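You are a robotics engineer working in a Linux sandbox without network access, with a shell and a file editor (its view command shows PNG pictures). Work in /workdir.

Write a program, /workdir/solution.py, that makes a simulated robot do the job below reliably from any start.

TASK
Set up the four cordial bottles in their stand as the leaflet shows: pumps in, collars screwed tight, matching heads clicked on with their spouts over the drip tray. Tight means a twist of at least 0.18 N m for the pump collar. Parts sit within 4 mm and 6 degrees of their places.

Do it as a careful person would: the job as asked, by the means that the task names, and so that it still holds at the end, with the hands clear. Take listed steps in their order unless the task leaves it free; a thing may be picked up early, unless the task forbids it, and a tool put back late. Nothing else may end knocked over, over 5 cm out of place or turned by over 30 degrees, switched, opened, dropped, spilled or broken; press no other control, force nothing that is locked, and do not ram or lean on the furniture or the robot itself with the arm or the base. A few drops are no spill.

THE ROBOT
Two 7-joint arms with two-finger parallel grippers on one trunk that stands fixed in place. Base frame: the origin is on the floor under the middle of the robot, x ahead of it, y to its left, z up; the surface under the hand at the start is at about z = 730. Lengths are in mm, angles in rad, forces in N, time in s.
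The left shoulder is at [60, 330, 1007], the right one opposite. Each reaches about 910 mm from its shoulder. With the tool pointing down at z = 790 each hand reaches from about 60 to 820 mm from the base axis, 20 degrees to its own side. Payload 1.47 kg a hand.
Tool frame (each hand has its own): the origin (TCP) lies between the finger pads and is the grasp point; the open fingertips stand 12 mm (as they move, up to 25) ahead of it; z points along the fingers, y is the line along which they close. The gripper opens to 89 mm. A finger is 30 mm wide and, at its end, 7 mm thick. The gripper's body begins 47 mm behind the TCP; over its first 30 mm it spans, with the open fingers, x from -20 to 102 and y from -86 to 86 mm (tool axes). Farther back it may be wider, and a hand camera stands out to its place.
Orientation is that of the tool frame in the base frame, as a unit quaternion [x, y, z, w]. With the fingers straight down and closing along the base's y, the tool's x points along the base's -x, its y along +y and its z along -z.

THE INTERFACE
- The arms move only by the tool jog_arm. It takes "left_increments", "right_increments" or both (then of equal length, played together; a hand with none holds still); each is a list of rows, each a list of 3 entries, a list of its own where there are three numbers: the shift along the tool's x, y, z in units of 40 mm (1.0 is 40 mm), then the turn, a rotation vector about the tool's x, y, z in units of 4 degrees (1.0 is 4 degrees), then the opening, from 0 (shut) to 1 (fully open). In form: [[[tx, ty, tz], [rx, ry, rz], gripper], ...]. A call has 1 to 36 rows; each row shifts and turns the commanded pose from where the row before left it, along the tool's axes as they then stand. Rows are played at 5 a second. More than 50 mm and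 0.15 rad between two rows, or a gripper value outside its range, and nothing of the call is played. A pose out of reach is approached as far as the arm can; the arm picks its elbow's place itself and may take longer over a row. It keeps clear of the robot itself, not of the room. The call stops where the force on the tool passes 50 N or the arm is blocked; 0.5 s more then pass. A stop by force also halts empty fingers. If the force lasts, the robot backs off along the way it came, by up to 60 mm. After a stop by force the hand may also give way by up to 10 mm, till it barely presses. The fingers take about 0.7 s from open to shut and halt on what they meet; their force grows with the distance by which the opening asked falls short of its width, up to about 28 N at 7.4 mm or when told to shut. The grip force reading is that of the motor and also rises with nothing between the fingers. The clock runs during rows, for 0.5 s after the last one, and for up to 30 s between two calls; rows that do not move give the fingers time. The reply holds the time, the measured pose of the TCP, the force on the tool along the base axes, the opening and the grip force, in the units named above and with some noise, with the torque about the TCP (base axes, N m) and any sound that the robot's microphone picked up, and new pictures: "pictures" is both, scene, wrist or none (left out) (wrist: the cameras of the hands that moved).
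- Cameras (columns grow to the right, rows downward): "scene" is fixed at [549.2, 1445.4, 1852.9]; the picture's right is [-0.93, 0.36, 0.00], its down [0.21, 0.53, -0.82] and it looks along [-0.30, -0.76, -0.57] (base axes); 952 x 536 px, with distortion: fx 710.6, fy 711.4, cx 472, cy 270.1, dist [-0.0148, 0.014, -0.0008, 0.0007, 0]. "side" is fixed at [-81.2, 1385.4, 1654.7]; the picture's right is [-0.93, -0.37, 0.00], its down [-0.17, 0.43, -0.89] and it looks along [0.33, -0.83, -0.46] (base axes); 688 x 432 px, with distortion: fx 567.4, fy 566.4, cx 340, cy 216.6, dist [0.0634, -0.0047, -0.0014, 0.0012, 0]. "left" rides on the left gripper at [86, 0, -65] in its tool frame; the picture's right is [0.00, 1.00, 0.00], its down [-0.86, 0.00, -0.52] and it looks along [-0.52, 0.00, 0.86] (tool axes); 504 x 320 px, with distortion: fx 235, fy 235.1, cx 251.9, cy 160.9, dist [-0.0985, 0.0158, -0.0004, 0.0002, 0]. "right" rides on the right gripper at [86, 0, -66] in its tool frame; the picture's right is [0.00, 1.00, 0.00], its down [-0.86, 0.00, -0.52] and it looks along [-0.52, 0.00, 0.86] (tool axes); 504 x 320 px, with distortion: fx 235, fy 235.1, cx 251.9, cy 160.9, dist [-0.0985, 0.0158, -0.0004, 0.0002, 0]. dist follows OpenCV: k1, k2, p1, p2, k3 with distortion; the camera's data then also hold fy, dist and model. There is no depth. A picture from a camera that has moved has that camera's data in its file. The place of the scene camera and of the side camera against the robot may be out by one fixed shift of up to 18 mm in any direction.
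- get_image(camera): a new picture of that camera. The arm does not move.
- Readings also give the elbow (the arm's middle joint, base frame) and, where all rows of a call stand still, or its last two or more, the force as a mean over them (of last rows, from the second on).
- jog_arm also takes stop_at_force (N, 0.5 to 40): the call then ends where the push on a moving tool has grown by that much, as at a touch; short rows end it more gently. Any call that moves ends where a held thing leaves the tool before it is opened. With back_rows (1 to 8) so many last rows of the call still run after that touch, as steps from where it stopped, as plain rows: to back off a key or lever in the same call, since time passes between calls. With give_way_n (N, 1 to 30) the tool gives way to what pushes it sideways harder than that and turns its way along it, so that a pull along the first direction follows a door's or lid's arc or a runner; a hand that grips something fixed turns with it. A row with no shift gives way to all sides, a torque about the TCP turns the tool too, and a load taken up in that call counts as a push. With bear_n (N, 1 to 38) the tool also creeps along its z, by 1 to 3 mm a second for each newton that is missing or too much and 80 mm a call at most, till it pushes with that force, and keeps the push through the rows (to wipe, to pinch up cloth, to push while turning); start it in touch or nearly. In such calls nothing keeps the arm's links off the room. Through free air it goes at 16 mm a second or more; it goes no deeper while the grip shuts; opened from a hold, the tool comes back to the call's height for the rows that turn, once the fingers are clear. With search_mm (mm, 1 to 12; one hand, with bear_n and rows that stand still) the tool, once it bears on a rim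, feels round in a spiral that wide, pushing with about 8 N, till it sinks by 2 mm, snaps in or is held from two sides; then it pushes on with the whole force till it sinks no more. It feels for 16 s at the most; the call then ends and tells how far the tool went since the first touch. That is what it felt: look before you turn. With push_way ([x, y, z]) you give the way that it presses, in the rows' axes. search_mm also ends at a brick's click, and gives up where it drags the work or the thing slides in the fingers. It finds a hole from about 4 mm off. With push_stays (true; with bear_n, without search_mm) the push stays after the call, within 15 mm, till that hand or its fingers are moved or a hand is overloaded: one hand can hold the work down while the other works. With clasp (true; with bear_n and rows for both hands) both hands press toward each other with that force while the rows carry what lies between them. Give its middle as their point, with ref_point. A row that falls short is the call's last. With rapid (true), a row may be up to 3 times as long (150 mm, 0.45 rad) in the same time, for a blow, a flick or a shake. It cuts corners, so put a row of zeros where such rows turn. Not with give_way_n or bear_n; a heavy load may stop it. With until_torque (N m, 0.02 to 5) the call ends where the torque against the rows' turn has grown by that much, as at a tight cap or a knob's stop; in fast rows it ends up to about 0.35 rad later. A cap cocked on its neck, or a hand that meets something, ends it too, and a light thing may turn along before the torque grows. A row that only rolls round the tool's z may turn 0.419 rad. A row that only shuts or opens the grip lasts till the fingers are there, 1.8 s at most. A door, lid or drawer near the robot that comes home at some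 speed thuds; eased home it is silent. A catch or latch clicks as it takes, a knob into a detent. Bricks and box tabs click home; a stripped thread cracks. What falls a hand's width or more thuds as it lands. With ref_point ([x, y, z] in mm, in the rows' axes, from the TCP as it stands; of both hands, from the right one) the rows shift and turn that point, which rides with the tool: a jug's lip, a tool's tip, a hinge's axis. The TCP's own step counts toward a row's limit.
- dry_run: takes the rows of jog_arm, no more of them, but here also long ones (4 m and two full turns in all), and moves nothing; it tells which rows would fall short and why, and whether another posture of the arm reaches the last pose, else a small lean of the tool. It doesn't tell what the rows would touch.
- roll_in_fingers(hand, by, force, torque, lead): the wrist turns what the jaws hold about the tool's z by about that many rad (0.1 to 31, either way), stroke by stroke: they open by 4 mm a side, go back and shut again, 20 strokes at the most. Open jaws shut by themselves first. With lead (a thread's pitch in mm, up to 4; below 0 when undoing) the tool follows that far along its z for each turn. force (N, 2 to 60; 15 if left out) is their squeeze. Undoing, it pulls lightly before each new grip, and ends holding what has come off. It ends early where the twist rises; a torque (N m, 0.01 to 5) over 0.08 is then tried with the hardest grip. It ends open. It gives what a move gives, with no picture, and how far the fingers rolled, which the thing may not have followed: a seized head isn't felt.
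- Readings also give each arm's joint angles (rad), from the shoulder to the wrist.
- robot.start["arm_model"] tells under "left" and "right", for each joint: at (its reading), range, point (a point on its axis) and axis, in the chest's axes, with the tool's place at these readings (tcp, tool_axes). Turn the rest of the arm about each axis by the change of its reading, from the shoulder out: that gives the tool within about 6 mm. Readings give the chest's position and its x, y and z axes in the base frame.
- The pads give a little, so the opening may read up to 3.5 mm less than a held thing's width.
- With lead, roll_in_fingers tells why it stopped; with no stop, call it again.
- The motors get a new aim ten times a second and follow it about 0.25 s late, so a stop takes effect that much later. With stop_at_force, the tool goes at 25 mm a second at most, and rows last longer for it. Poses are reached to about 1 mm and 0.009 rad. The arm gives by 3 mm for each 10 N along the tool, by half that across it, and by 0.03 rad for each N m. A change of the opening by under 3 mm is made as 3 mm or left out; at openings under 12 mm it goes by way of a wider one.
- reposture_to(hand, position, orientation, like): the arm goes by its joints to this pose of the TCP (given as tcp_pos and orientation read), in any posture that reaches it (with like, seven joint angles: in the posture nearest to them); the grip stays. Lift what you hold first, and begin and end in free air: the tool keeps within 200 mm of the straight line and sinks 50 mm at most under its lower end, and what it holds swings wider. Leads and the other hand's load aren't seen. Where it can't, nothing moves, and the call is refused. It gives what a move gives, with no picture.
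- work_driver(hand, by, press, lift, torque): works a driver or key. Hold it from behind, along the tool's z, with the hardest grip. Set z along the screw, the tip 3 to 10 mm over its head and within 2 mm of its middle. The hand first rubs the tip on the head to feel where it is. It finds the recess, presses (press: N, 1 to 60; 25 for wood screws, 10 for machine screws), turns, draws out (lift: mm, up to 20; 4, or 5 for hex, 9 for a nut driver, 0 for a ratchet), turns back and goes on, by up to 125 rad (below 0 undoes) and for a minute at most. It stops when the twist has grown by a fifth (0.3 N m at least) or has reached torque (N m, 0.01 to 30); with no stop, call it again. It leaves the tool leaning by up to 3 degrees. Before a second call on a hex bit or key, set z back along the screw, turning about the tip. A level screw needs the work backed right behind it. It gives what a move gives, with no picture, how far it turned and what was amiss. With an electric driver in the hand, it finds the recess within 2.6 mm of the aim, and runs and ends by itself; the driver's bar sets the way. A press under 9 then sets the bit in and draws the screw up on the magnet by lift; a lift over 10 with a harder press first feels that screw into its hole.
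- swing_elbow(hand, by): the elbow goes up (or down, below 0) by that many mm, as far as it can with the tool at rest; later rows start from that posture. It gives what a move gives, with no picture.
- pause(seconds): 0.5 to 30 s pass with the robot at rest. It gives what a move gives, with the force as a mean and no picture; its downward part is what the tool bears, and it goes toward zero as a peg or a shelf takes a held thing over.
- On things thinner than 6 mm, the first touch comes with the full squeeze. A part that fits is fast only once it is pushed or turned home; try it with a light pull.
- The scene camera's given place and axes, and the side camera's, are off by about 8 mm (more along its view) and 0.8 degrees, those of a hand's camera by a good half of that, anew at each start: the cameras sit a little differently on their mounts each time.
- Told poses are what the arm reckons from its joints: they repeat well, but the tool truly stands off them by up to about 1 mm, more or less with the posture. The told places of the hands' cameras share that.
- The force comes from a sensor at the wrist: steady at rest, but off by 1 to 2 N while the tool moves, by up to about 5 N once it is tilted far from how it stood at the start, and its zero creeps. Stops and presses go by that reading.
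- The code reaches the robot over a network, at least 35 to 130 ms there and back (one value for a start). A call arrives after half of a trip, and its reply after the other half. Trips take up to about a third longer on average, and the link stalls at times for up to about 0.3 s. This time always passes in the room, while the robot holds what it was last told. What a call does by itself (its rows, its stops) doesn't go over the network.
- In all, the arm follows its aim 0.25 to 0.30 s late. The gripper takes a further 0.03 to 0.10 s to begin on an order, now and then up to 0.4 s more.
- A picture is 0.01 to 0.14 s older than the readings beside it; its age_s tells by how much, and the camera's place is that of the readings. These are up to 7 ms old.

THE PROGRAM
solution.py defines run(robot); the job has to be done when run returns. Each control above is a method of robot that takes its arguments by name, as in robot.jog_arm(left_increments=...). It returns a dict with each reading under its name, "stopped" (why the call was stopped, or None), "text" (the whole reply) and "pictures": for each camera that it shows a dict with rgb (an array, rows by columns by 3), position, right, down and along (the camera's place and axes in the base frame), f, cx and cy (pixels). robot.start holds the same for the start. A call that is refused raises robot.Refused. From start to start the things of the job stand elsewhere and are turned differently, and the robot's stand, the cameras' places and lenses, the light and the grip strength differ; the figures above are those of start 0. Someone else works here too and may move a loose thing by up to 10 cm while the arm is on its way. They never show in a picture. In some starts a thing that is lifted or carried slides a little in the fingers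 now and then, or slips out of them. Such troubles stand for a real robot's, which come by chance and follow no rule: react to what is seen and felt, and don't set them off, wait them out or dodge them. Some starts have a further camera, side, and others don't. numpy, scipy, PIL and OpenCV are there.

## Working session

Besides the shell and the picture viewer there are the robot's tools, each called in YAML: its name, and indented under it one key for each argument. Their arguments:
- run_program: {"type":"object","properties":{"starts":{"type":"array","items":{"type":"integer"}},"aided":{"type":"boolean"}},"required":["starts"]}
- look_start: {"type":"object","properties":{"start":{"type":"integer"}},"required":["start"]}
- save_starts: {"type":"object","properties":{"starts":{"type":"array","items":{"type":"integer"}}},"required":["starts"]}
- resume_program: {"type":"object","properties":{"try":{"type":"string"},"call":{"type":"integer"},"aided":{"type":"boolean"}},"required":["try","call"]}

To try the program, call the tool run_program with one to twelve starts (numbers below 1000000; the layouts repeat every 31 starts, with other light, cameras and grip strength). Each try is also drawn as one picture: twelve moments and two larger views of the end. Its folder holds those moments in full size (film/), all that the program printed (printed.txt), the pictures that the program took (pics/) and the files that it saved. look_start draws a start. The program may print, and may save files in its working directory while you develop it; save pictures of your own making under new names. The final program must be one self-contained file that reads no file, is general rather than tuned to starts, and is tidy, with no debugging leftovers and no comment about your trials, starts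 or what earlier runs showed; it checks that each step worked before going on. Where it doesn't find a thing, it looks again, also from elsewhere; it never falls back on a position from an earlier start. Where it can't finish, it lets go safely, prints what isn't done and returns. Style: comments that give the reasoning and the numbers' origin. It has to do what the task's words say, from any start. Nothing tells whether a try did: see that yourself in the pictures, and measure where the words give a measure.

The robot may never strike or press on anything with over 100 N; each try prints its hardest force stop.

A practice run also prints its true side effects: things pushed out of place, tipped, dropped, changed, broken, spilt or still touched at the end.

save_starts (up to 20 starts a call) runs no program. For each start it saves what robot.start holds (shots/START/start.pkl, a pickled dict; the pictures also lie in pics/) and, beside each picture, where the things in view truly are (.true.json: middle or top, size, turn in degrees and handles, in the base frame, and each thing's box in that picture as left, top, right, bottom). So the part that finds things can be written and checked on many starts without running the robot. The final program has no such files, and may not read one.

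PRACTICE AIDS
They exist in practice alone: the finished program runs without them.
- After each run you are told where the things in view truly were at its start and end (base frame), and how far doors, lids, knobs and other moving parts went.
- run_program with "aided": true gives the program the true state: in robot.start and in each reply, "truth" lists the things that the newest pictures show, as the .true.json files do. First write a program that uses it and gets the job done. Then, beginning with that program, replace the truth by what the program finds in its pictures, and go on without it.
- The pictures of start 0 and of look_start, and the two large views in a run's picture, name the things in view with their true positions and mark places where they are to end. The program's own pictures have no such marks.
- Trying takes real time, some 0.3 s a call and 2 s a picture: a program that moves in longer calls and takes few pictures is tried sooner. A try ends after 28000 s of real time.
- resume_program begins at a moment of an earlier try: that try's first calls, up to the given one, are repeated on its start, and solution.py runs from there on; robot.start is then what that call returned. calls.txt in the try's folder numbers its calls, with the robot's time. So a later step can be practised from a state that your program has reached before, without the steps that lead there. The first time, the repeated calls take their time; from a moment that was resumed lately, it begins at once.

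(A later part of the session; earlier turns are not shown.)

```bash
cd /workdir; cat lg.sh; grep -n "" runs/060_start22/log.txt | cut -c1-210 | sed -n 18,140p
```

```text
# the recovery-related lines of a dev log
grep -v '\]      \.' $1/log.txt | grep -v "confirm#\|refit#.* \(stand\|pump rack\)\|labels\|DRIFT\|POSTURE" | grep -v "refit#.* \(746.0\|766.0\|874.0\|880.0\|917.5\) y" | grep -v "stock \(stand\|leaflet\|pump rack\)\|stock .* t0.0)" | grep -v "stock .*\(${2:-zzz}\)" | cut -c1-170
18:[18 44s]      . r repo  (479.6 -179.9 1060.5 y90.0 t0.2) w 20.0 F [ 0.2  0.4 -0.2] T [-0.07  0.04  0.  ] 
19:[19 45s]      . r jog_  (479.7 -179.8 1060.5 y90.0 t0.2) w 50.0 F [ 0.   0.4 -0.4] T [-0.06  0.    0.  ] 
20:[20 46s]      . r jog_  (479.7 -179.8 1060.5 y90.0 t0.2) w 50.0 F [ 0.2  0.5 -0.2] T [-0.08  0.03  0.  ] 
21:[21 48s]      . r repo  (480.5 -448.9 1050.4 y90.0 t0.1) w 50.0 F [ 0.   0.2 -0.1] T [-0.04  0.    0.  ] 
22:[22 50s]      . r jog_  (479.8 -449.8 1050.6 y90.0 t0.1) w 88.8 F [-0.1  0.2 -0.4] T [-0.03 -0.01  0.  ] 
23:[23 50s]      . r jog_  (479.9 -449.7 1050.6 y90.0 t0.1) w 88.8 F [ 0.5  0.5 -0.3] T [-0.08  0.08  0.  ] 
24:[24 53s]      . r repo  (540.5 -329.6 1050.4 y29.9 t10.1) w 88.8 F [-0.4  0.5 -0.7] T [-0.09 -0.04  0.01] 
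25:[25 54s]      . r jog_  (540.3 -330.0 1050.1 y30.0 t9.9) w 88.8 F [-0.3  0.8 -0.4] T [-0.13 -0.04  0.01] 
26:[26 54s]      . r jog_  (540.4 -330.1 1050.2 y30.0 t9.9) w 88.8 F [-0.3  0.7 -0.4] T [-0.11 -0.03  0.01] 
27:[27 56s]      . r repo  (401.5 -418.9 1070.5 y14.9 t12.1) w 88.8 F [ 0.1  0.4 -0.7] T [-0.07  0.03 -0.01] 
28:[28 58s]      . r jog_  (400.0 -419.9 1070.1 y14.9 t12.1) w 88.8 F [-0.2  0.4 -0.8] T [-0.07  0.    0.  ] 
29:[29 59s]      . r jog_  (400.0 -419.8 1070.1 y14.9 t12.1) w 88.8 F [ 0.   0.5 -0.8] T [-0.09  0.03  0.  ] 
30:[29 59s]    stock stand (566.2 119.8 730.0 y-169.6 t0.0) agr 0.52 ERR [-0.8 -1.2 -0. ] tilt 0
31:[29 59s]    stock pump rack (700.5 -230.5 736.0 y90.0 t0.0) agr 0.66 
32:[29 59s]    stock leaflet (795.7 136.8 730.0 y-88.0 t0.0) agr 0.56 
33:[29 59s]    stock teal bottle (638.5 404.7 736.0 y63.0 t0.0) agr 0.65 ERR [ 0.5 -1.3 -0. ] tilt 0
34:[29 59s]    stock green bottle (458.9 470.3 736.0 y27.9 t0.0) agr 0.67 ERR [-0.1 -0.7  0. ] tilt 0
35:[29 59s]    stock red bottle (553.7 288.8 736.0 y20.0 t0.0) agr 0.66 ERR [-0.3 -0.2 -0. ] tilt 0
36:[29 59s]    stock yellow bottle (464.4 342.2 736.0 y73.6 t0.0) agr 0.56 ERR [ 0.4 -0.8 -0. ] tilt 0
37:[29 59s]    stock pump (701.0 -137.5 744.0 y90.0 t0.0) agr 0.55 ERR [ 1.  -0.5  0. ] tilt 0
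38:[29 59s]    stock pump (700.4 -323.4 744.0 y90.0 t0.0) agr 0.51 ERR [ 0.4 -0.4  0.1] tilt 0
39:[29 59s]    stock pump (700.7 -199.2 744.0 y90.0 t0.0) agr 0.50 ERR [ 0.7 -0.2  0. ] tilt 0
40:[29 59s]    stock pump (700.7 -261.1 744.0 y90.0 t0.0) agr 0.49 ERR [ 0.7 -0.1  0.1] tilt 0
41:[29 59s]    stock teal head (525.6 -198.3 736.0 y-89.8 t0.0) agr 0.59 ERR [ 1.1 -1.3  0.5] tilt 0
42:[29 59s]    stock green head (539.5 -408.4 755.0 y-60.7 t180.0) agr 0.54 ERR [ 0.1 -1.4  0.5] tilt 180
43:[29 59s]    stock red head (559.6 -141.2 736.0 y-152.0 t0.0) agr 0.65 ERR [ 1.1 -1.3  0.5] tilt 0
44:[29 59s]    stock yellow head (446.7 -153.6 736.0 y-175.2 t0.0) agr 0.59 ERR far
45:[29 59s]    stock collar (652.6 -132.1 736.0 y-0.0 t0.0) agr 0.55 ERR [ 0.6 -1.1  0.5] tilt 0
46:[29 59s]    stock collar (585.6 -192.1 736.0 y0.0 t0.0) agr 0.53 ERR [ 0.6 -1.1  0.5] tilt 0
47:[29 59s]    stock collar (600.7 -265.1 736.0 y-0.0 t0.0) agr 0.51 ERR [ 0.7 -1.1  0.5] tilt 0
48:[29 59s]    stock collar (436.3 -324.8 734.4 y-0.3 t14.4) agr 0.49 ERR [ 1.  -1.1 -0.4] tilt 15
49:[29 59s] labels [[0.47, 0.01, 0.0, 0.0], [0.0, 0.61, 0.0, 0.04], [0.0, 0.0, 1.98, 0.0], [0.0, 0.0, 0.0, 2.09]]
50:[29 59s] TAKE teal head right cost 66.1 grasp 6.0 foot 1 tool (525.6 -198.3 777.5 y-179.8 t0.0) way [0. 0. 1.]
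51:[30 90s]      . r jog_  (400.0 -419.9 1070.1 y14.9 t12.1) w 37.6 F [ 0.2  0.4 -0.5] T [-0.08  0.05  0.  ] 
52:[31 94s]      . r repo  (525.5 -198.3 942.1 y-179.9 t0.2) w 37.6 F [ 0.   0.3 -0.2] T [-0.07  0.    0.  ] 
53:[32 95s]      . r repo  (525.5 -198.3 842.4 y-179.8 t0.3) w 37.6 F [0.5 0.1 0.2] T [-0.03  0.06  0.  ] 
54:[33 96s]      . r jog_  (525.5 -198.2 842.7 y-179.8 t0.0) w 37.6 F [0.  0.4 0. ] T [-0.07 -0.01  0.  ] 
55:[33 96s]   refit#1 teal head (523.4 -196.3 761.0 y89.4 t180.0) d [-2.2  2.2 -0. ] agr 0.39 ERR [-1.1  0.9  0.5] tilt 0
56:[33 96s]   refit#2 teal head (525.2 -196.3 736.0 y-90.0 t0.0) d [-0.4  2.1 -0. ] agr 0.51 ERR [0.7 0.7 0.5] tilt 0
57:[34 97s]      . r jog_  (525.5 -198.1 842.6 y-179.8 t0.0) w 37.6 F [ 0.1  0.4 -0.1] T [-0.07  0.01  0.  ] 
58:[35 98s]      . r repo  (525.6 -198.4 942.6 y-179.8 t0.2) w 37.6 F [0.3 0.4 0. ] T [-0.07  0.05  0.  ] 
59:[36 102s]      . r repo  (399.9 -419.8 1070.2 y15.0 t11.8) w 37.6 F [ 0.   0.3 -0.6] T [-0.06  0.03  0.  ] 
60:[36 102s] TAKE teal head left cost 1.3 grasp 0.0 foot 0 tool (525.2 -196.3 770.4 y0.0 t0.0) way [0. 0. 1.]
61:[37 103s]      . l jog_  (400.0 420.1 1089.6 y-14.9 t9.9) w 42.0 F [ 0.1  0.1 -0.3] T [-0.02  0.01  0.  ] 
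62:[38 107s]      . l repo  (545.8 178.6 1055.9 y172.3 t4.6) w 42.0 F [-0.1  0.4  0. ] T [-0.06 -0.02  0.  ] 
63:[39 110s]      . l repo  (485.8 -151.4 965.2 y-0.1 t0.2) w 42.0 F [ 0.4 -0.1  0.1] T [0.01 0.06 0.  ] 
64:[40 112s]      . l repo  (525.3 -196.4 836.5 y-0.0 t0.2) w 42.0 F [0.2 0.1 0.2] T [-0.02  0.02  0.  ] 
65:[41 114s]      . l jog_  (525.2 -196.5 835.5 y-0.0 t0.2) w 42.0 F [0.  0.3 0. ] T [-0.05 -0.02  0.  ] 
66:[41 114s]   refit#3 teal head (524.8 -197.1 736.0 y-90.4 t0.0) d [-0.4 -0.7  0. ] agr 0.46 ERR [0.3 0.  0.5] tilt 0
67:[41 114s]   refit#4 teal head (525.8 -196.3 761.0 y90.0 t180.0) d [0.6 0.  0. ] agr 0.32 ERR [1.3 0.7 0.5] tilt 0
68:[42 116s]      . l jog_ {'stop_at_force': 6} (524.2 -196.5 797.8 y-0.5 t0.4) w 42.0 F [-0.1  0.3 -0.1] T [-0.04 -0.02  0.  ] 
69:[43 117s]      . l jog_  (524.2 -197.0 798.3 y-0.5 t0.4) w 42.0 F [0.1 0.2 0. ] T [-0.04  0.01  0.  ] 
70:[43 117s]   refit#5 teal head (524.7 -197.1 736.0 y-90.3 t0.0) d [-0. -0.  0.] agr 0.49 ERR [ 0.2 -0.   0.5] tilt 0
71:[43 117s]   refit#6 teal head (525.7 -196.3 761.0 y90.1 t180.0) d [0.9 0.6 0. ] agr 0.33 ERR [1.2 0.6 0.5] tilt 0
72:[44 120s]      . l jog_ {'stop_at_force': 6} (525.2 -197.0 770.9 y-0.5 t0.2) w 42.0 F [0.2 0.  0.3] T [-0.01  0.02  0.  ] 
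73:[45 120s]      . l jog_  (525.1 -197.0 770.6 y-0.2 t0.1) w 25.2 F [ 0.3 -0.1  0.2] T [0.02 0.03 0.  ] 
74:[46 122s]      . l jog_  (525.3 -196.7 834.7 y-0.2 t0.2) w 25.2 F [ 0.4  0.3 -0.4] T [-0.03  0.04  0.01] 
75:[47 123s]      . l jog_  (525.5 -196.9 834.9 y-0.2 t0.1) w 25.2 F [ 0.2  0.2 -0.1] T [-0.03  0.01  0.  ] 
76:[47 123s]   hold#7 teal head change [0.6 -0.0 0.0 | -0.0 0.0 -0.0] vs nominal [0.2 -0.0 -0.2 | 0.0 -0.0 -0.0] agr 0.47 ERR [ 0.2  0.2 -0.2] tilt 0
77:[47 123s] PLACE left cost 0.6 grasp 0.0 foot 0 tool (674.4 111.9 952.1 y-79.6 t0.0) way [0. 0. 1.]
78:[47 123s] SET_DOWN 
79:[48 129s]      . l repo  (482.5 -147.0 1005.8 y126.9 t0.3) w 0.0 F [-0.2  0.   0.2] T [ 0.   -0.03  0.01] 
80:[49 133s]      . l repo  (400.1 120.5 1080.3 y-0.1 t9.9) w 0.0 F [ 0.1 -0.2  0. ] T [ 0.03  0.   -0.01] 
81:[50 134s]      . l jog_  (400.2 120.4 1080.3 y0.0 t9.9) w 20.0 F [ 0.2 -0.2  0. ] T [ 0.03  0.03 -0.01] 
82:[51 134s]      . l jog_  (400.2 120.4 1080.3 y0.0 t9.9) w 20.0 F [ 0.1 -0.1  0. ] T [ 0.02  0.   -0.01] 
83:[52 140s]      . l repo  (500.5 229.8 1070.0 y-89.9 t0.2) w 20.0 F [-0.2  0.2 -0.1] T [-0.04 -0.03  0.  ] 
84:[53 142s]      . l jog_  (500.5 229.9 1070.0 y-89.9 t0.2) w 50.0 F [ 0.1  0.1 -0.2] T [-0.03  0.01  0.  ] 
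85:[54 142s]      . l jog_  (500.5 229.9 1070.0 y-89.9 t0.2) w 50.0 F [ 0.1  0.3 -0.1] T [-0.05  0.01  0.  ] 
86:[55 147s]      . l repo  (479.6 200.4 1079.8 y90.2 t0.2) w 50.0 F [0.2 0.1 0. ] T [-0.02  0.01  0.  ] 
87:[56 148s]      . l jog_  (479.6 200.4 1079.8 y89.8 t0.2) w 88.8 F [ 0.1  0.2 -0.1] T [-0.03  0.    0.  ] 
88:[57 149s]      . l jog_  (479.6 200.3 1079.8 y89.8 t0.2) w 88.8 F [0.  0.2 0.1] T [-0.03 -0.01  0.  ] 
89:[58 154s]      . l repo  (399.5 419.8 1089.5 y-15.0 t9.8) w 88.8 F [ 0.3  0.  -0.4] T [0.01 0.04 0.  ] 
90:[59 155s]      . l jog_  (399.6 419.7 1089.5 y-15.0 t9.9) w 88.8 F [ 0.2  0.1 -0.4] T [-0.01  0.03  0.  ] 
91:[60 155s]      . l jog_  (399.6 419.7 1089.5 y-15.0 t9.9) w 88.8 F [ 0.2  0.  -0.2] T [ 0.01  0.02 -0.01] 
92:[61 160s]      . r repo  (479.5 -129.5 1060.2 y-89.9 t0.2) w 37.6 F [ 0.   0.4 -0.3] T [-0.06  0.01  0.  ] 
93:[62 162s]      . r jog_  (479.8 -130.0 1060.2 y-89.9 t0.2) w 19.6 F [ 0.4  0.4 -0.1] T [-0.07  0.07  0.  ] 
94:[63 163s]      . r jog_  (479.8 -130.0 1060.2 y-89.9 t0.2) w 19.6 F [ 0.6  0.2 -0.3] T [-0.03  0.09  0.  ] 
95:[64 167s]      . r repo  (480.2 -179.7 1060.0 y90.0 t0.2) w 19.6 F [ 0.1  0.2 -0.3] T [-0.03  0.02  0.  ] 
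96:[65 168s]      . r jog_  (480.2 -179.6 1060.1 y90.0 t0.2) w 49.6 F [ 0.2  0.3 -0.4] T [-0.05  0.03  0.  ] 
97:[66 169s]      . r jog_  (480.2 -179.6 1060.1 y90.0 t0.2) w 49.6 F [ 0.3  0.2 -0.2] T [-0.04  0.04  0.  ] 
98:[67 171s]      . r repo  (480.7 -449.0 1049.9 y90.0 t0.3) w 49.6 F [ 0.5  0.3 -0.4] T [-0.05  0.07  0.  ] 
99:[68 173s]      . r jog_  (480.2 -450.1 1049.8 y90.0 t0.3) w 88.8 F [ 0.3  0.  -0.5] T [0.   0.05 0.  ] 
100:[69 174s]      . r jog_  (480.2 -450.0 1049.9 y90.0 t0.3) w 88.8 F [ 0.1  0.3 -0.5] T [-0.05  0.02  0.  ] 
101:[70 176s]      . r repo  (539.7 -329.8 1050.3 y29.9 t9.8) w 88.8 F [-0.3  0.5 -0.2] T [-0.08 -0.02  0.01] 
102:[71 177s]      . r jog_  (539.8 -329.7 1050.5 y30.0 t9.7) w 88.8 F [-0.3  0.9 -0.4] T [-0.14 -0.03  0.02] 
103:[72 178s]      . r jog_  (539.8 -329.7 1050.6 y30.0 t9.7) w 88.8 F [-0.2  0.9  0. ] T [-0.14 -0.03  0.02] 
104:[73 179s]      . r repo  (399.7 -420.0 1070.3 y15.1 t11.9) w 88.8 F [ 0.2  0.7 -0.7] T [-0.11  0.06  0.01] 
105:[74 180s]      . r jog_  (399.8 -419.8 1070.1 y15.3 t12.0) w 88.8 F [ 0.   0.2 -0.5] T [-0.04  0.03  0.  ] 
106:[75 181s]      . r jog_  (399.9 -419.8 1070.1 y15.3 t12.0) w 88.8 F [ 0.1  0.5 -0.6] T [-0.09  0.05  0.01] 
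107:[75 181s] TUMBLED teal head plain 0.61 tumbled 0.60 (524.9 -194.6 736.0 y22.0 t0.0) (524.9 -194.7 735.7 y21.9 t0.5)
108:[75 181s]    stock stand (565.9 120.1 730.0 y-169.6 t0.0) agr 0.50 ERR [-1.1 -0.9 -0. ] tilt 0
109:[75 181s]    stock pump rack (700.6 -230.1 736.0 y90.1 t0.0) agr 0.63 
110:[75 181s]    stock leaflet (794.3 138.2 730.0 y-88.5 t0.0) agr 0.50 
111:[75 181s]    stock teal bottle (637.8 405.0 736.0 y62.9 t0.0) agr 0.63 ERR [-0.2 -1.   0. ] tilt 0
112:[75 181s]    stock green bottle (458.5 470.7 736.0 y27.9 t0.0) agr 0.63 ERR [-0.5 -0.3  0. ] tilt 0
113:[75 181s]    stock red bottle (553.4 289.0 736.0 y20.0 t0.0) agr 0.66 ERR [-0.6 -0.   0. ] tilt 0
114:[75 181s]    stock yellow bottle (463.9 342.4 736.0 y73.7 t0.0) agr 0.53 ERR [-0.1 -0.6  0. ] tilt 0
115:[75 181s]    stock pump (701.1 -137.0 744.0 y90.1 t0.0) agr 0.56 ERR [1.1 0.  0. ] tilt 0
116:[75 181s]    stock pump (700.8 -323.1 744.0 y90.1 t0.0) agr 0.52 ERR [ 0.8 -0.1  0.1] tilt 0
117:[75 181s]    stock pump (700.8 -198.8 744.0 y90.1 t0.0) agr 0.51 ERR [0.8 0.2 0. ] tilt 0
118:[75 181s]    stock pump (700.7 -260.6 744.0 y90.1 t0.0) agr 0.51 ERR [0.7 0.4 0.1] tilt 0
119:[75 181s]    stock teal head (524.9 -194.6 736.0 y22.0 t0.0) agr 0.61 ERR [ 0.3 -0.5  0.5] tilt 0
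120:[75 181s]    stock green head (539.5 -407.8 755.0 y-61.0 t180.0) agr 0.50 ERR [ 0.2 -0.9  0.5] tilt 180
121:[75 181s]    stock red head (559.6 -140.8 736.0 y-152.1 t0.0) agr 0.63 ERR [ 1.1 -0.9  0.5] tilt 0
122:[75 181s]    stock yellow head (446.5 -153.3 736.0 y-175.4 t0.0) agr 0.58 ERR far
123:[75 181s]    stock collar (652.6 -131.5 736.0 y-0.0 t0.0) agr 0.52 ERR [ 0.6 -0.5  0.5] tilt 0
124:[75 181s]    stock collar (585.5 -191.6 736.0 y0.0 t0.0) agr 0.51 ERR [ 0.5 -0.6  0.5] tilt 0
125:[75 181s]    stock collar (600.6 -264.5 736.0 y-0.0 t0.0) agr 0.49 ERR [ 0.6 -0.5  0.5] tilt 0
126:[75 181s]    stock collar (436.5 -324.7 734.7 y-0.4 t15.4) agr 0.44 ERR [ 1.  -0.8 -0.2] tilt 15
127:[75 181s] TAKE green head right cost 5.3 grasp 3.0 foot 0 tool (537.4 -409.0 773.4 y-151.0 t15.0) way [0. 0. 1.]
128:[76 210s]      . r jog_  (399.8 -419.8 1070.1 y14.8 t12.0) w 41.6 F [-0.1  0.6 -1. ] T [-0.1   0.02  0.01] 
129:[77 213s]      . r repo  (481.0 -402.9 998.4 y114.8 t4.1) w 41.6 F [ 0.1  0.3 -0.2] T [-0.05  0.02  0.01] 
130:[78 216s]      . r repo  (537.1 -408.9 938.2 y-151.0 t15.0) w 41.6 F [ 0.7 -0.1 -0.5] T [0.01 0.09 0.02] 
131:[79 217s]      . r repo  (537.4 -408.6 838.4 y-151.1 t15.1) w 41.6 F [0.5 0.1 0.2] T [-0.01  0.08  0.03] 
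132:[80 218s]      . r jog_  (537.4 -408.5 838.4 y-151.0 t15.1) w 41.6 F [ 0.6 -0.1  0. ] T [0.02 0.08 0.03] 
133:[80 218s]   refit#8 green head (542.4 -404.3 736.0 y120.0 t0.0) d [ 2.7  3.8 -0. ] agr 0.42 ERR [2.9 2.9 6.5] tilt 180
134:[80 218s]   refit#9 green head (540.6 -405.5 761.0 y-59.6 t180.0) d [ 0.8  2.8 -0. ] agr 0.46 ERR [1.  1.9 6.5] tilt 180
135:[81 219s]      . r jog_  (537.1 -409.7 838.7 y-150.9 t14.7) w 41.6 F [ 0.8  0.  -0.2] T [0.   0.1  0.03] 
136:[81 219s] TAKE green head right cost 66.7 grasp 6.0 foot 1 tool (540.6 -405.5 777.5 y30.4 t0.0) way [0. 0. 1.]
137:[82 221s]      . r jog_  (537.1 -409.7 838.8 y-150.9 t14.8) w 37.6 F [ 0.6 -0.2 -0.2] T [0.04 0.07 0.04] 
138:[83 226s]      . r repo  (540.5 -405.1 842.2 y30.5 t0.1) w 37.6 F [-0.2  0.2 -0.5] T [-0.03 -0.01  0.  ] 
139:[84 226s]      . r jog_  (540.4 -405.3 842.4 y30.5 t0.2) w 37.6 F [ 0.2  0.  -0.5] T [0.01 0.03 0.  ] 
140:[84 226s]   refit#10 green head (537.1 -408.0 761.0 y-59.6 t180.0) d [-3.5 -2.6 -0. ] agr 0.37 ERR [-2.5 -0.6  6.5] tilt 180
```

```bash
cd /workdir && grep -n "" runs/060_start22/log.txt | cut -c1-200 | sed -n 141,215p | grep -v "stock"; echo; grep -n "" runs/060_start3/log.txt | cut -c1-200 | grep -v stock | awk '/SET_DOWN/{n++} n>=2' | head -40
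```

```text
141:[84 226s]   refit#11 green head (537.7 -407.5 730.0 y120.1 t0.0) d [-2.8 -2.2 -6. ] agr 0.46 ERR [-1.8 -0.2  0.5] tilt 180
142:[85 228s]      . r jog_  (540.4 -405.3 842.3 y30.5 t0.2) w 37.6 F [ 0.3  0.  -0.5] T [0.   0.05 0.  ] 
143:[85 228s] TAKE green head right cost 10.9 grasp 5.0 foot 0 tool (535.6 -408.7 767.4 y30.1 t15.0) way [0. 0. 1.]
144:[86 230s]      . r jog_  (541.2 -405.5 842.7 y30.5 t0.3) w 41.6 F [ 0.3  0.5 -0.4] T [-0.08  0.04  0.  ] 
145:[87 232s]      . r repo  (535.3 -408.3 832.1 y30.1 t15.1) w 41.6 F [ 0.7  0.  -0.2] T [0.   0.08 0.03] 
146:[88 232s]      . r jog_  (535.5 -408.1 832.1 y30.1 t15.1) w 41.6 F [ 1.   0.  -0.1] T [0.01 0.13 0.04] 
147:[88 232s]   refit#12 green head (537.9 -407.0 730.0 y120.3 t0.0) d [0.1 0.5 0. ] agr 0.39 ERR [-1.7  0.3  0.5] tilt 180
148:[88 232s]   refit#13 green head (538.7 -406.6 755.0 y-59.5 t180.0) d [0.9 1.1 0. ] agr 0.44 ERR [-0.9  0.8  0.5] tilt 180
149:[89 234s]      . r jog_  (536.0 -409.7 832.5 y30.2 t15.2) w 41.6 F [ 0.8  0.1 -0.2] T [-0.02  0.11  0.03] 
150:[89 234s] TAKE green head right cost 70.6 grasp 6.0 foot 1 tool (538.7 -406.6 771.5 y-149.5 t0.0) way [0. 0. 1.]
151:[90 235s]      . r jog_  (535.6 -409.8 833.0 y30.1 t15.1) w 37.6 F [ 0.6  0.1 -0.3] T [0.   0.07 0.02] 
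152:[91 240s]      . r repo  (538.2 -406.6 836.9 y-149.5 t0.3) w 37.6 F [ 0.5  0.6 -0.5] T [-0.09  0.08  0.  ] 
153:[92 240s]      . r jog_  (538.1 -406.8 836.8 y-149.6 t0.3) w 37.6 F [ 0.7  0.3 -0.6] T [-0.04  0.11  0.01] 
154:[92 240s]   refit#14 green head (539.2 -407.0 755.0 y-59.6 t180.0) d [ 0.5 -0.5  0. ] agr 0.54 ERR [-0.4  0.4  0.5] tilt 180
155:[92 240s]   refit#15 green head (540.2 -406.3 730.0 y120.3 t0.0) d [ 1.5  0.2 -0. ] agr 0.5 ERR [0.6 1.  0.5] tilt 180
156:[93 243s]      . r jog_ {'stop_at_force': 6} (539.4 -406.9 798.6 y-149.5 t0.7) w 37.6 F [ 0.2  0.7 -0.7] T [-0.11  0.03  0.  ] 
157:[94 243s]      . r jog_  (539.6 -406.8 799.1 y-149.5 t0.4) w 37.6 F [ 0.5  0.5 -0.5] T [-0.08  0.07  0.  ] 
158:[94 243s]   refit#16 green head (539.3 -406.7 755.0 y-59.6 t180.0) d [0.1 0.3 0. ] agr 0.51 ERR [-0.2  0.6  0.5] tilt 180
159:[94 243s]   refit#17 green head (540.1 -406.3 730.0 y120.3 t0.0) d [ 1.   0.7 -0. ] agr 0.47 ERR [0.6 1.1 0.5] tilt 180
160:[95 246s]      . r jog_ {'stop_at_force': 6} (539.3 -406.3 771.7 y-149.5 t0.1) w 37.6 F [ 0.4  0.4 -0.4] T [-0.07  0.06  0.  ] 
161:[96 247s]      . r jog_  (539.3 -406.3 772.0 y-149.5 t0.1) w 22.0 F [ 0.4  0.4 -0.1] T [-0.06  0.08  0.  ] 
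162:[97 248s]      . r jog_  (539.0 -406.6 836.1 y-149.5 t0.1) w 22.0 F [ 0.   0.4 -0.7] T [-0.07  0.    0.  ] 
163:[98 249s]      . r jog_  (539.2 -406.6 836.4 y-149.5 t0.1) w 22.0 F [ 0.3  0.7 -0.8] T [-0.1   0.04  0.  ] 
164:[98 249s]   hold#18 green head change [-0.0 -0.0 0.0 | -0.0 -0.0 -0.0] vs nominal [0.1 -0.0 -0.5 | -0.0 0.0 -0.0] agr 0.63 ERR [ 0.5  0.7 -0.1] tilt 180
165:[98 249s] HAND_OVER 
166:[99 257s]      . r jog_  (513.0 -281.4 845.0 y178.3 t27.7) w 22.0 F [ 1.4  0.6 -1.1] T [-0.03  0.19  0.12] 
167:[100 258s]      . r repo  (513.9 -282.6 844.9 y178.2 t27.2) w 22.0 F [ 1.6  0.8 -1.7] T [-0.02  0.22  0.14] 
168:[101 260s]      . r jog_  (515.1 -146.9 916.0 y163.1 t57.7) w 22.0 F [ 2.6  1.8 -2.3] T [0.1 0.2 0.4] 
169:[102 261s]      . r repo  (515.6 -148.0 915.1 y162.6 t57.8) w 22.0 F [ 2.6  2.1 -2.1] T [0.05 0.2  0.41] 
170:[103 264s]      . r jog_  (542.1 -55.7 1040.2 y-179.9 t90.0) w 22.0 F [ 3.2  4.2 -2.7] T [ 0.33 -0.06  0.53] 
171:[104 264s]      . r repo  (541.9 -55.5 1040.1 y-179.7 t90.1) w 22.0 F [ 2.8  4.3 -2.6] T [ 0.32 -0.06  0.49] 
172:[105 266s]      . r jog_  (419.9 -17.5 1039.7 y-179.9 t90.0) w 22.0 F [ 2.9  3.6 -2.7] T [ 0.33 -0.06  0.5 ] 
173:[106 267s]      . r repo  (419.9 -17.5 1039.6 y-179.9 t90.1) w 22.0 F [ 2.8  3.7 -2.5] T [ 0.3  -0.06  0.49] 
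174:[107 268s]      . r jog_  (420.0 -17.5 1039.6 y-179.9 t90.1) w 22.0 F [ 2.9  3.6 -2.5] T [ 0.3  -0.06  0.5 ] 
175:[107 268s]   hold#19 green head change [-0.1 -0.0 0.0 | -0.0 -0.0 0.3] vs nominal [0.0 -0.1 -0.5 | 0.0 0.0 0.2] agr 0.47 ERR [-1.6  1.  -1.7] tilt 90
176:[107 268s] TAKE green head left cost 5.0 grasp 0.0 foot 0 tool (420.0 34.4 1040.0 y180.0 t90.0) way [0. 1. 0.]
177:[108 270s]      . l jog_  (399.6 419.8 1089.5 y-15.0 t9.9) w 42.0 F [ 0.  -0.3 -0.5] T [ 0.05  0.01 -0.01] 
178:[109 272s]      . l repo  (391.1 269.4 1026.0 y-56.3 t34.2) w 42.0 F [ 0.6 -0.7 -0.5] T [ 0.05  0.09 -0.08] 
179:[110 273s]      . l repo  (390.4 153.8 1026.0 y-86.7 t64.6) w 42.0 F [ 0.8 -0.2 -0.6] T [-0.07  0.07 -0.12] 
180:[111 275s]      . l repo  (420.4 99.4 1040.0 y179.6 t90.2) w 42.0 F [ 0.6  0.  -0.6] T [-0.09  0.   -0.11] 
181:[112 276s]      . l jog_  (420.5 99.6 1039.9 y179.8 t90.1) w 42.0 F [ 0.6  0.2 -0.6] T [-0.09 -0.01 -0.1 ] 
182:[112 276s]   offer#20 green head (422.7 -0.5 1041.1 y179.6 t89.1) d [2.5 0.4 1.6] agr [0.55] ERR [ 0.9  0.4 -0.1] tilt 90
183:[113 278s]      . l jog_ {'stop_at_force': 6} (422.2 62.5 1042.1 y-178.0 t89.0) w 42.0 F [ 0.4  0.3 -0.6] T [-0.1   0.   -0.07] 
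184:[114 279s]      . l jog_  (422.2 62.5 1042.0 y-177.9 t89.0) w 42.0 F [ 0.4  0.1 -0.7] T [-0.11 -0.01 -0.06] 
185:[114 279s]   offer#21 green head (422.9 0.9 1041.1 y-179.9 t89.6) d [ 0.2  1.2 -0.2] agr [0.6] ERR [ 1.1  1.6 -0.3] tilt 90
186:[115 280s]      . l jog_ {'stop_at_force': 6} (422.8 35.3 1042.5 y-179.0 t89.6) w 42.0 F [ 0.3  0.1 -0.5] T [-0.08  0.   -0.05] 
187:[116 282s]      . l jog_  (422.2 35.8 1041.7 y-178.9 t89.5) w 25.6 F [ 0.2  0.1 -0.3] T [-0.02  0.02 -0.09] 
188:[117 282s]      . r jog_  (420.1 -16.7 1039.7 y-179.7 t90.1) w 36.8 F [ 3.4  3.7 -2.5] T [ 0.31 -0.06  0.57] 
189:[118 284s]      . r jog_  (420.1 -56.9 1040.1 y-179.9 t90.1) w 36.8 F [ 3.4  3.7 -2.9] T [ 0.36 -0.06  0.57] 
190:[119 286s]      . r repo  (391.6 -119.5 1022.5 y88.1 t65.7) w 36.8 F [ 2.8  2.3 -2.4] T [0.13 0.23 0.5 ] 
191:[120 287s]      . r repo  (393.9 -248.1 1015.3 y57.2 t35.0) w 36.8 F [ 1.4  1.2 -1.8] T [-0.04  0.23  0.16] 
192:[121 289s]      . r repo  (399.9 -420.6 1069.7 y14.9 t11.9) w 36.8 F [ 0.2  1.2 -1. ] T [-0.19  0.07  0.02] 
193:[122 290s]      . l jog_  (422.3 35.7 1041.8 y-179.0 t89.5) w 25.6 F [ 0.4  0.1 -0.4] T [-0.06  0.   -0.06] 
194:[122 290s]   hold#22 green head change [0.6 0.0 -1.2 | -0.0 -0.0 -0.6] vs nominal [0.4 0.0 -1.1 | 0.0 -0.1 -0.6] agr 0.51 ERR [0.5 0.8 0.5] tilt 90
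195:[122 290s] PLACE left cost 0.6 grasp 0.0 foot 0 tool (605.2 99.7 953.1 y-78.9 t0.1) way [0. 0. 1.]
196:[122 290s] SET_DOWN 
197:[123 294s]      . l jog_  (356.5 19.4 1039.0 y151.1 t68.2) w 25.6 F [ 1.  -0.6 -0.9] T [-0.07  0.09 -0.15] 
198:[124 295s]      . l repo  (356.9 20.3 1039.6 y151.1 t67.7) w 25.6 F [ 0.8 -0.7 -1. ] T [-0.07  0.09 -0.15] 
199:[125 298s]      . l jog_  (348.4 60.6 1036.2 y74.6 t39.7) w 25.6 F [ 1.  -0.8 -1.3] T [ 0.02  0.17 -0.11] 
200:[126 299s]      . l repo  (348.1 60.4 1036.3 y74.7 t39.6) w 25.6 F [ 0.7 -0.5 -0.8] T [ 0.01  0.12 -0.09] 
201:[127 302s]      . l jog_  (399.9 120.5 1080.0 y-0.3 t9.8) w 25.6 F [ 0.3 -0.6 -0.5] T [ 0.08  0.05 -0.01] 
202:[128 303s]      . l repo  (399.8 120.6 1079.7 y-0.3 t9.8) w 25.6 F [ 0.2 -0.4 -0.5] T [0.04 0.02 0.  ] 
203:[129 304s]      . l jog_  (399.9 120.6 1079.8 y-0.3 t9.8) w 25.6 F [ 0.5 -0.4 -0.4] T [ 0.05  0.06 -0.01] 
204:[130 312s]      . l jog_  (491.9 216.5 1071.2 y-117.1 t1.3) w 25.6 F [ 0.1 -0.2 -0.3] T [0.02 0.   0.  ] 
205:[131 313s]      . l jog_  (500.3 229.7 1071.0 y-89.8 t0.2) w 25.6 F [ 0.1 -0.2 -0.4] T [ 0.03  0.   -0.01] 
206:[132 314s]      . l repo  (500.4 229.3 1069.8 y-90.0 t0.0) w 25.6 F [ 0.1  0.  -0.3] T [-0.02  0.    0.  ] 
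207:[133 315s]      . l jog_  (500.4 229.3 1069.9 y-90.0 t0.0) w 25.6 F [ 0.2  0.  -0.4] T [-0.01  0.02  0.  ] 
208:[134 321s]      . l jog_  (479.8 200.0 1079.4 y89.8 t0.2) w 25.6 F [ 0.1 -0.3 -0.4] T [0.02 0.   0.  ] 
209:[135 322s]      . l repo  (479.6 200.1 1080.3 y89.9 t0.2) w 25.6 F [ 0.  -0.1 -0.6] T [0.   0.   0.01] 
210:[136 323s]      . l jog_  (479.6 200.1 1080.2 y89.9 t0.2) w 25.6 F [ 0.3  0.  -0.6] T [-0.01  0.03  0.01] 
211:[137 331s]      . l jog_  (406.9 410.7 1089.1 y-28.3 t9.6) w 25.6 F [ 0.2  0.  -0.6] T [0.   0.03 0.  ] 
212:[138 332s]      . l jog_  (399.5 420.5 1090.0 y-14.8 t10.0) w 25.6 F [ 0.2 -0.3 -0.4] T [ 0.04  0.02 -0.01] 
213:[139 332s]      . l repo  (399.9 420.2 1089.7 y-15.0 t9.9) w 25.6 F [ 0.2  0.  -0.5] T [-0.01  0.03  0.  ] 
214:[140 333s]      . l jog_  (399.9 420.3 1089.8 y-15.0 t10.0) w 25.6 F [ 0.4  0.  -0.3] T [-0.01  0.05  0.  ] 
215:[141 338s]      . r repo  (480.0 -129.4 1060.4 y-90.2 t0.1) w 36.8 F [ 0.6  0.4 -0.6] T [-0.06  0.08  0.  ] 

99:[60 141s] SET_DOWN 
100:[61 145s]      . r jog_  (568.0 -332.3 837.2 y-138.2 t15.1) w 25.5 F [-0.6 -0.6  0. ] T [ 0.07 -0.08 -0.02] 
101:[61 145s] DRIFT [-0.36  0.01  0.36  0.01 -0.14 -0.03  0.09] off 1 j6 0.53
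102:[62 146s]      . r repo  (568.6 -331.8 838.4 y-138.9 t15.0) w 25.5 F [-0.2 -0.3 -0.1] T [ 0.04 -0.02 -0.02] 
103:[63 147s]      . r jog_  (568.2 -331.5 838.0 y-138.9 t15.0) w 25.5 F [ 0.1 -0.6  0. ] T [0.09 0.04 0.  ] 
104:[63 147s]   hold#14 teal head change [-0.2 -0.0 0.0 | -0.0 0.0 0.1] vs nominal [-0.1 -0.1 0.3 | 0.0 0.0 0.6] agr 0.56 ERR [0.1 0.3 0.4] tilt 0
105:[64 149s]      . r jog_ {'stop_at_force': 6} (567.4 -331.3 818.4 y-138.8 t15.2) w 25.5 F [-0.1 -0.1  0.2] T [ 0.02  0.01 -0.02] 
106:[65 152s]      . r jog_ {'stop_at_force': 3.0} (568.7 -331.2 773.3 y-139.3 t14.7) w 25.5 F [-0.2  0.1  0.8] T [ 0.   -0.04 -0.03] stopped in row 3 (right hand): the force on the tool changed by as
107:[66 153s]      . r jog_  (568.5 -331.2 773.2 y-139.3 t14.7) w 41.4 F [-0.4  0.1  0.2] T [-0.02 -0.04 -0.03] 
108:[67 154s]      . r jog_  (568.2 -332.0 812.5 y-139.3 t14.7) w 41.4 F [-0.3 -0.1  0.1] T [ 0.01 -0.02 -0.03] 
109:[67 154s] TAKE green head right cost 13.0 grasp 11.7 foot 0 tool (436.5 -514.6 773.9 y134.7 t45.0) way [-0.5   0.5   0.71]
110:[68 158s]      . r jog_  (568.5 -332.0 812.9 y-139.3 t14.7) w 41.4 F [0.  0.  0.5] T [ 0.    0.03 -0.02] 
111:[69 159s]      . r repo  (568.5 -332.5 943.1 y-139.4 t14.6) w 41.4 F [-0.1  0.2  0.4] T [-0.04  0.02 -0.03] 
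112:[70 161s]      . r repo  (486.1 -429.9 1006.9 y179.1 t24.8) w 41.4 F [-0.2 -0.1  0.4] T [ 0.04  0.   -0.01] 
113:[71 163s]      . r repo  (404.2 -482.6 1040.2 y134.6 t44.8) w 41.4 F [ 0.3 -0.2 -0.1] T [ 0.01  0.04 -0.02] 
114:[72 164s]      . r repo  (424.0 -504.6 944.9 y134.2 t50.5) w 41.4 F [ 0.1 -0.1 -0.2] T [-0.01  0.01 -0.02] 
115:[73 166s]      . r repo  (404.5 -481.9 819.8 y134.8 t44.9) w 41.4 F [ 0.5 -0.1  0. ] T [ 0.01  0.07 -0.04] 
116:[74 167s]      . r jog_  (404.5 -481.8 819.8 y134.8 t45.0) w 41.4 F [ 0.3 -0.3 -0.2] T [ 0.02  0.03 -0.02] 
117:[74 167s]   refit#15 green head (440.6 -517.6 736.0 y-114.7 t0.0) d [-1.6  2.4 -0. ] agr 0.47 ERR [-1.9  2.9  6.5] tilt 180
118:[74 167s]   refit#16 green head (441.1 -519.3 761.0 y64.5 t180.0) d [-0.9  0.9 -0. ] agr 0.65 ERR [-1.2  1.4  6.5] tilt 180
119:[75 168s]      . r jog_  (404.6 -481.8 819.8 y134.8 t45.0) w 41.4 F [ 0.3 -0.3 -0.3] T [ 0.01  0.02 -0.01] 
120:[75 168s] TAKE green head right cost 66.0 grasp 6.0 foot 1 tool (441.1 -519.3 777.5 y154.5 t0.0) way [0. 0. 1.]
121:[76 170s]      . r jog_  (404.2 -481.9 819.8 y134.4 t45.0) w 37.7 F [0.3 0.  0.1] T [ 0.    0.05 -0.03] 
122:[77 172s]      . r repo  (419.1 -537.7 840.3 y142.6 t40.2) w 37.7 F [0.5 0.  0.1] T [ 0.01  0.07 -0.06] 
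123:[78 173s]      . r repo  (415.5 -552.4 841.2 y144.3 t24.5) w 37.7 F [0.1 0.  0.2] T [ 0.02  0.03 -0.02] 
124:[79 175s]      . r repo  (441.5 -519.5 843.0 y154.6 t0.1) w 37.7 F [-0.1  0.2  0.4] T [-0.02 -0.01 -0.02] 
125:[80 176s]      . r jog_  (441.3 -519.6 843.0 y154.6 t0.1) w 37.7 F [-0.3  0.1  0.3] T [-0.01 -0.04 -0.03] 
126:[80 176s]   refit#17 green head (444.7 -522.0 761.0 y64.3 t180.0) d [ 3.6 -2.6 -0. ] agr 0.47 ERR [ 2.5 -1.2  6.5] tilt 180
127:[80 176s]   refit#18 green head (446.3 -522.4 736.0 y-115.4 t0.0) d [ 5.2 -3.1 -0. ] agr 0.4 ERR [ 4.  -1.7  6.5] tilt 180
128:[81 178s]      . r jog_ {'stop_at_force': 6} (444.3 -520.8 804.7 y154.0 t0.2) w 37.7 F [-0.1  0.4  0.5] T [-0.05  0.   -0.01] 
129:[82 179s]      . r jog_  (444.4 -520.9 805.0 y154.1 t0.1) w 37.7 F [-0.2  0.4  0.5] T [-0.06 -0.02 -0.01] 
130:[82 179s]   refit#19 green head (445.1 -522.1 761.0 y64.3 t180.0) d [ 0.3 -0.1 -0. ] agr 0.42 ERR [ 2.8 -1.3  6.5] tilt 180
131:[82 179s]   refit#20 green head (446.9 -522.7 736.0 y-115.4 t0.0) d [ 2.1 -0.8 -0. ] agr 0.36 ERR [ 4.5 -2.   6.5] tilt 180
132:[83 181s]      . r jog_ {'stop_at_force': 6} (445.7 -522.5 777.3 y154.5 t0.4) w 37.7 F [-0.3 -0.1  0.2] T [ 0.02 -0.03 -0.02] 
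133:[84 182s]      . r jog_  (445.7 -522.4 777.5 y154.5 t0.4) w 21.8 F [-0.1 -0.1  0.3] T [ 0.01  0.01 -0.02] 
134:[85 184s]      . r jog_  (445.3 -522.3 842.2 y154.5 t0.4) w 21.8 F [-0.2 -0.1  0.3] T [ 0.01 -0.01 -0.03] 
135:[86 185s]      . r jog_  (445.7 -522.4 842.4 y154.5 t0.4) w 21.8 F [-0.1 -0.3  0.2] T [ 0.05 -0.01 -0.02] 
136:[86 185s]   hold#21 green head change [2.5 -0.0 -4.8 | -0.0 -0.0 -0.2] vs nominal [3.3 -0.0 -4.7 | 0.0 -0.0 -0.2] agr 0.58 ERR [ 0.6 -0.   0.6] tilt 180
137:[86 185s] HAND_OVER 
138:[87 191s]      . r jog_  (490.0 -284.3 873.0 y141.2 t42.3) w 21.8 F [-0.2  0.1 -0.7] T [ 0.05 -0.01 -0.02] 
```

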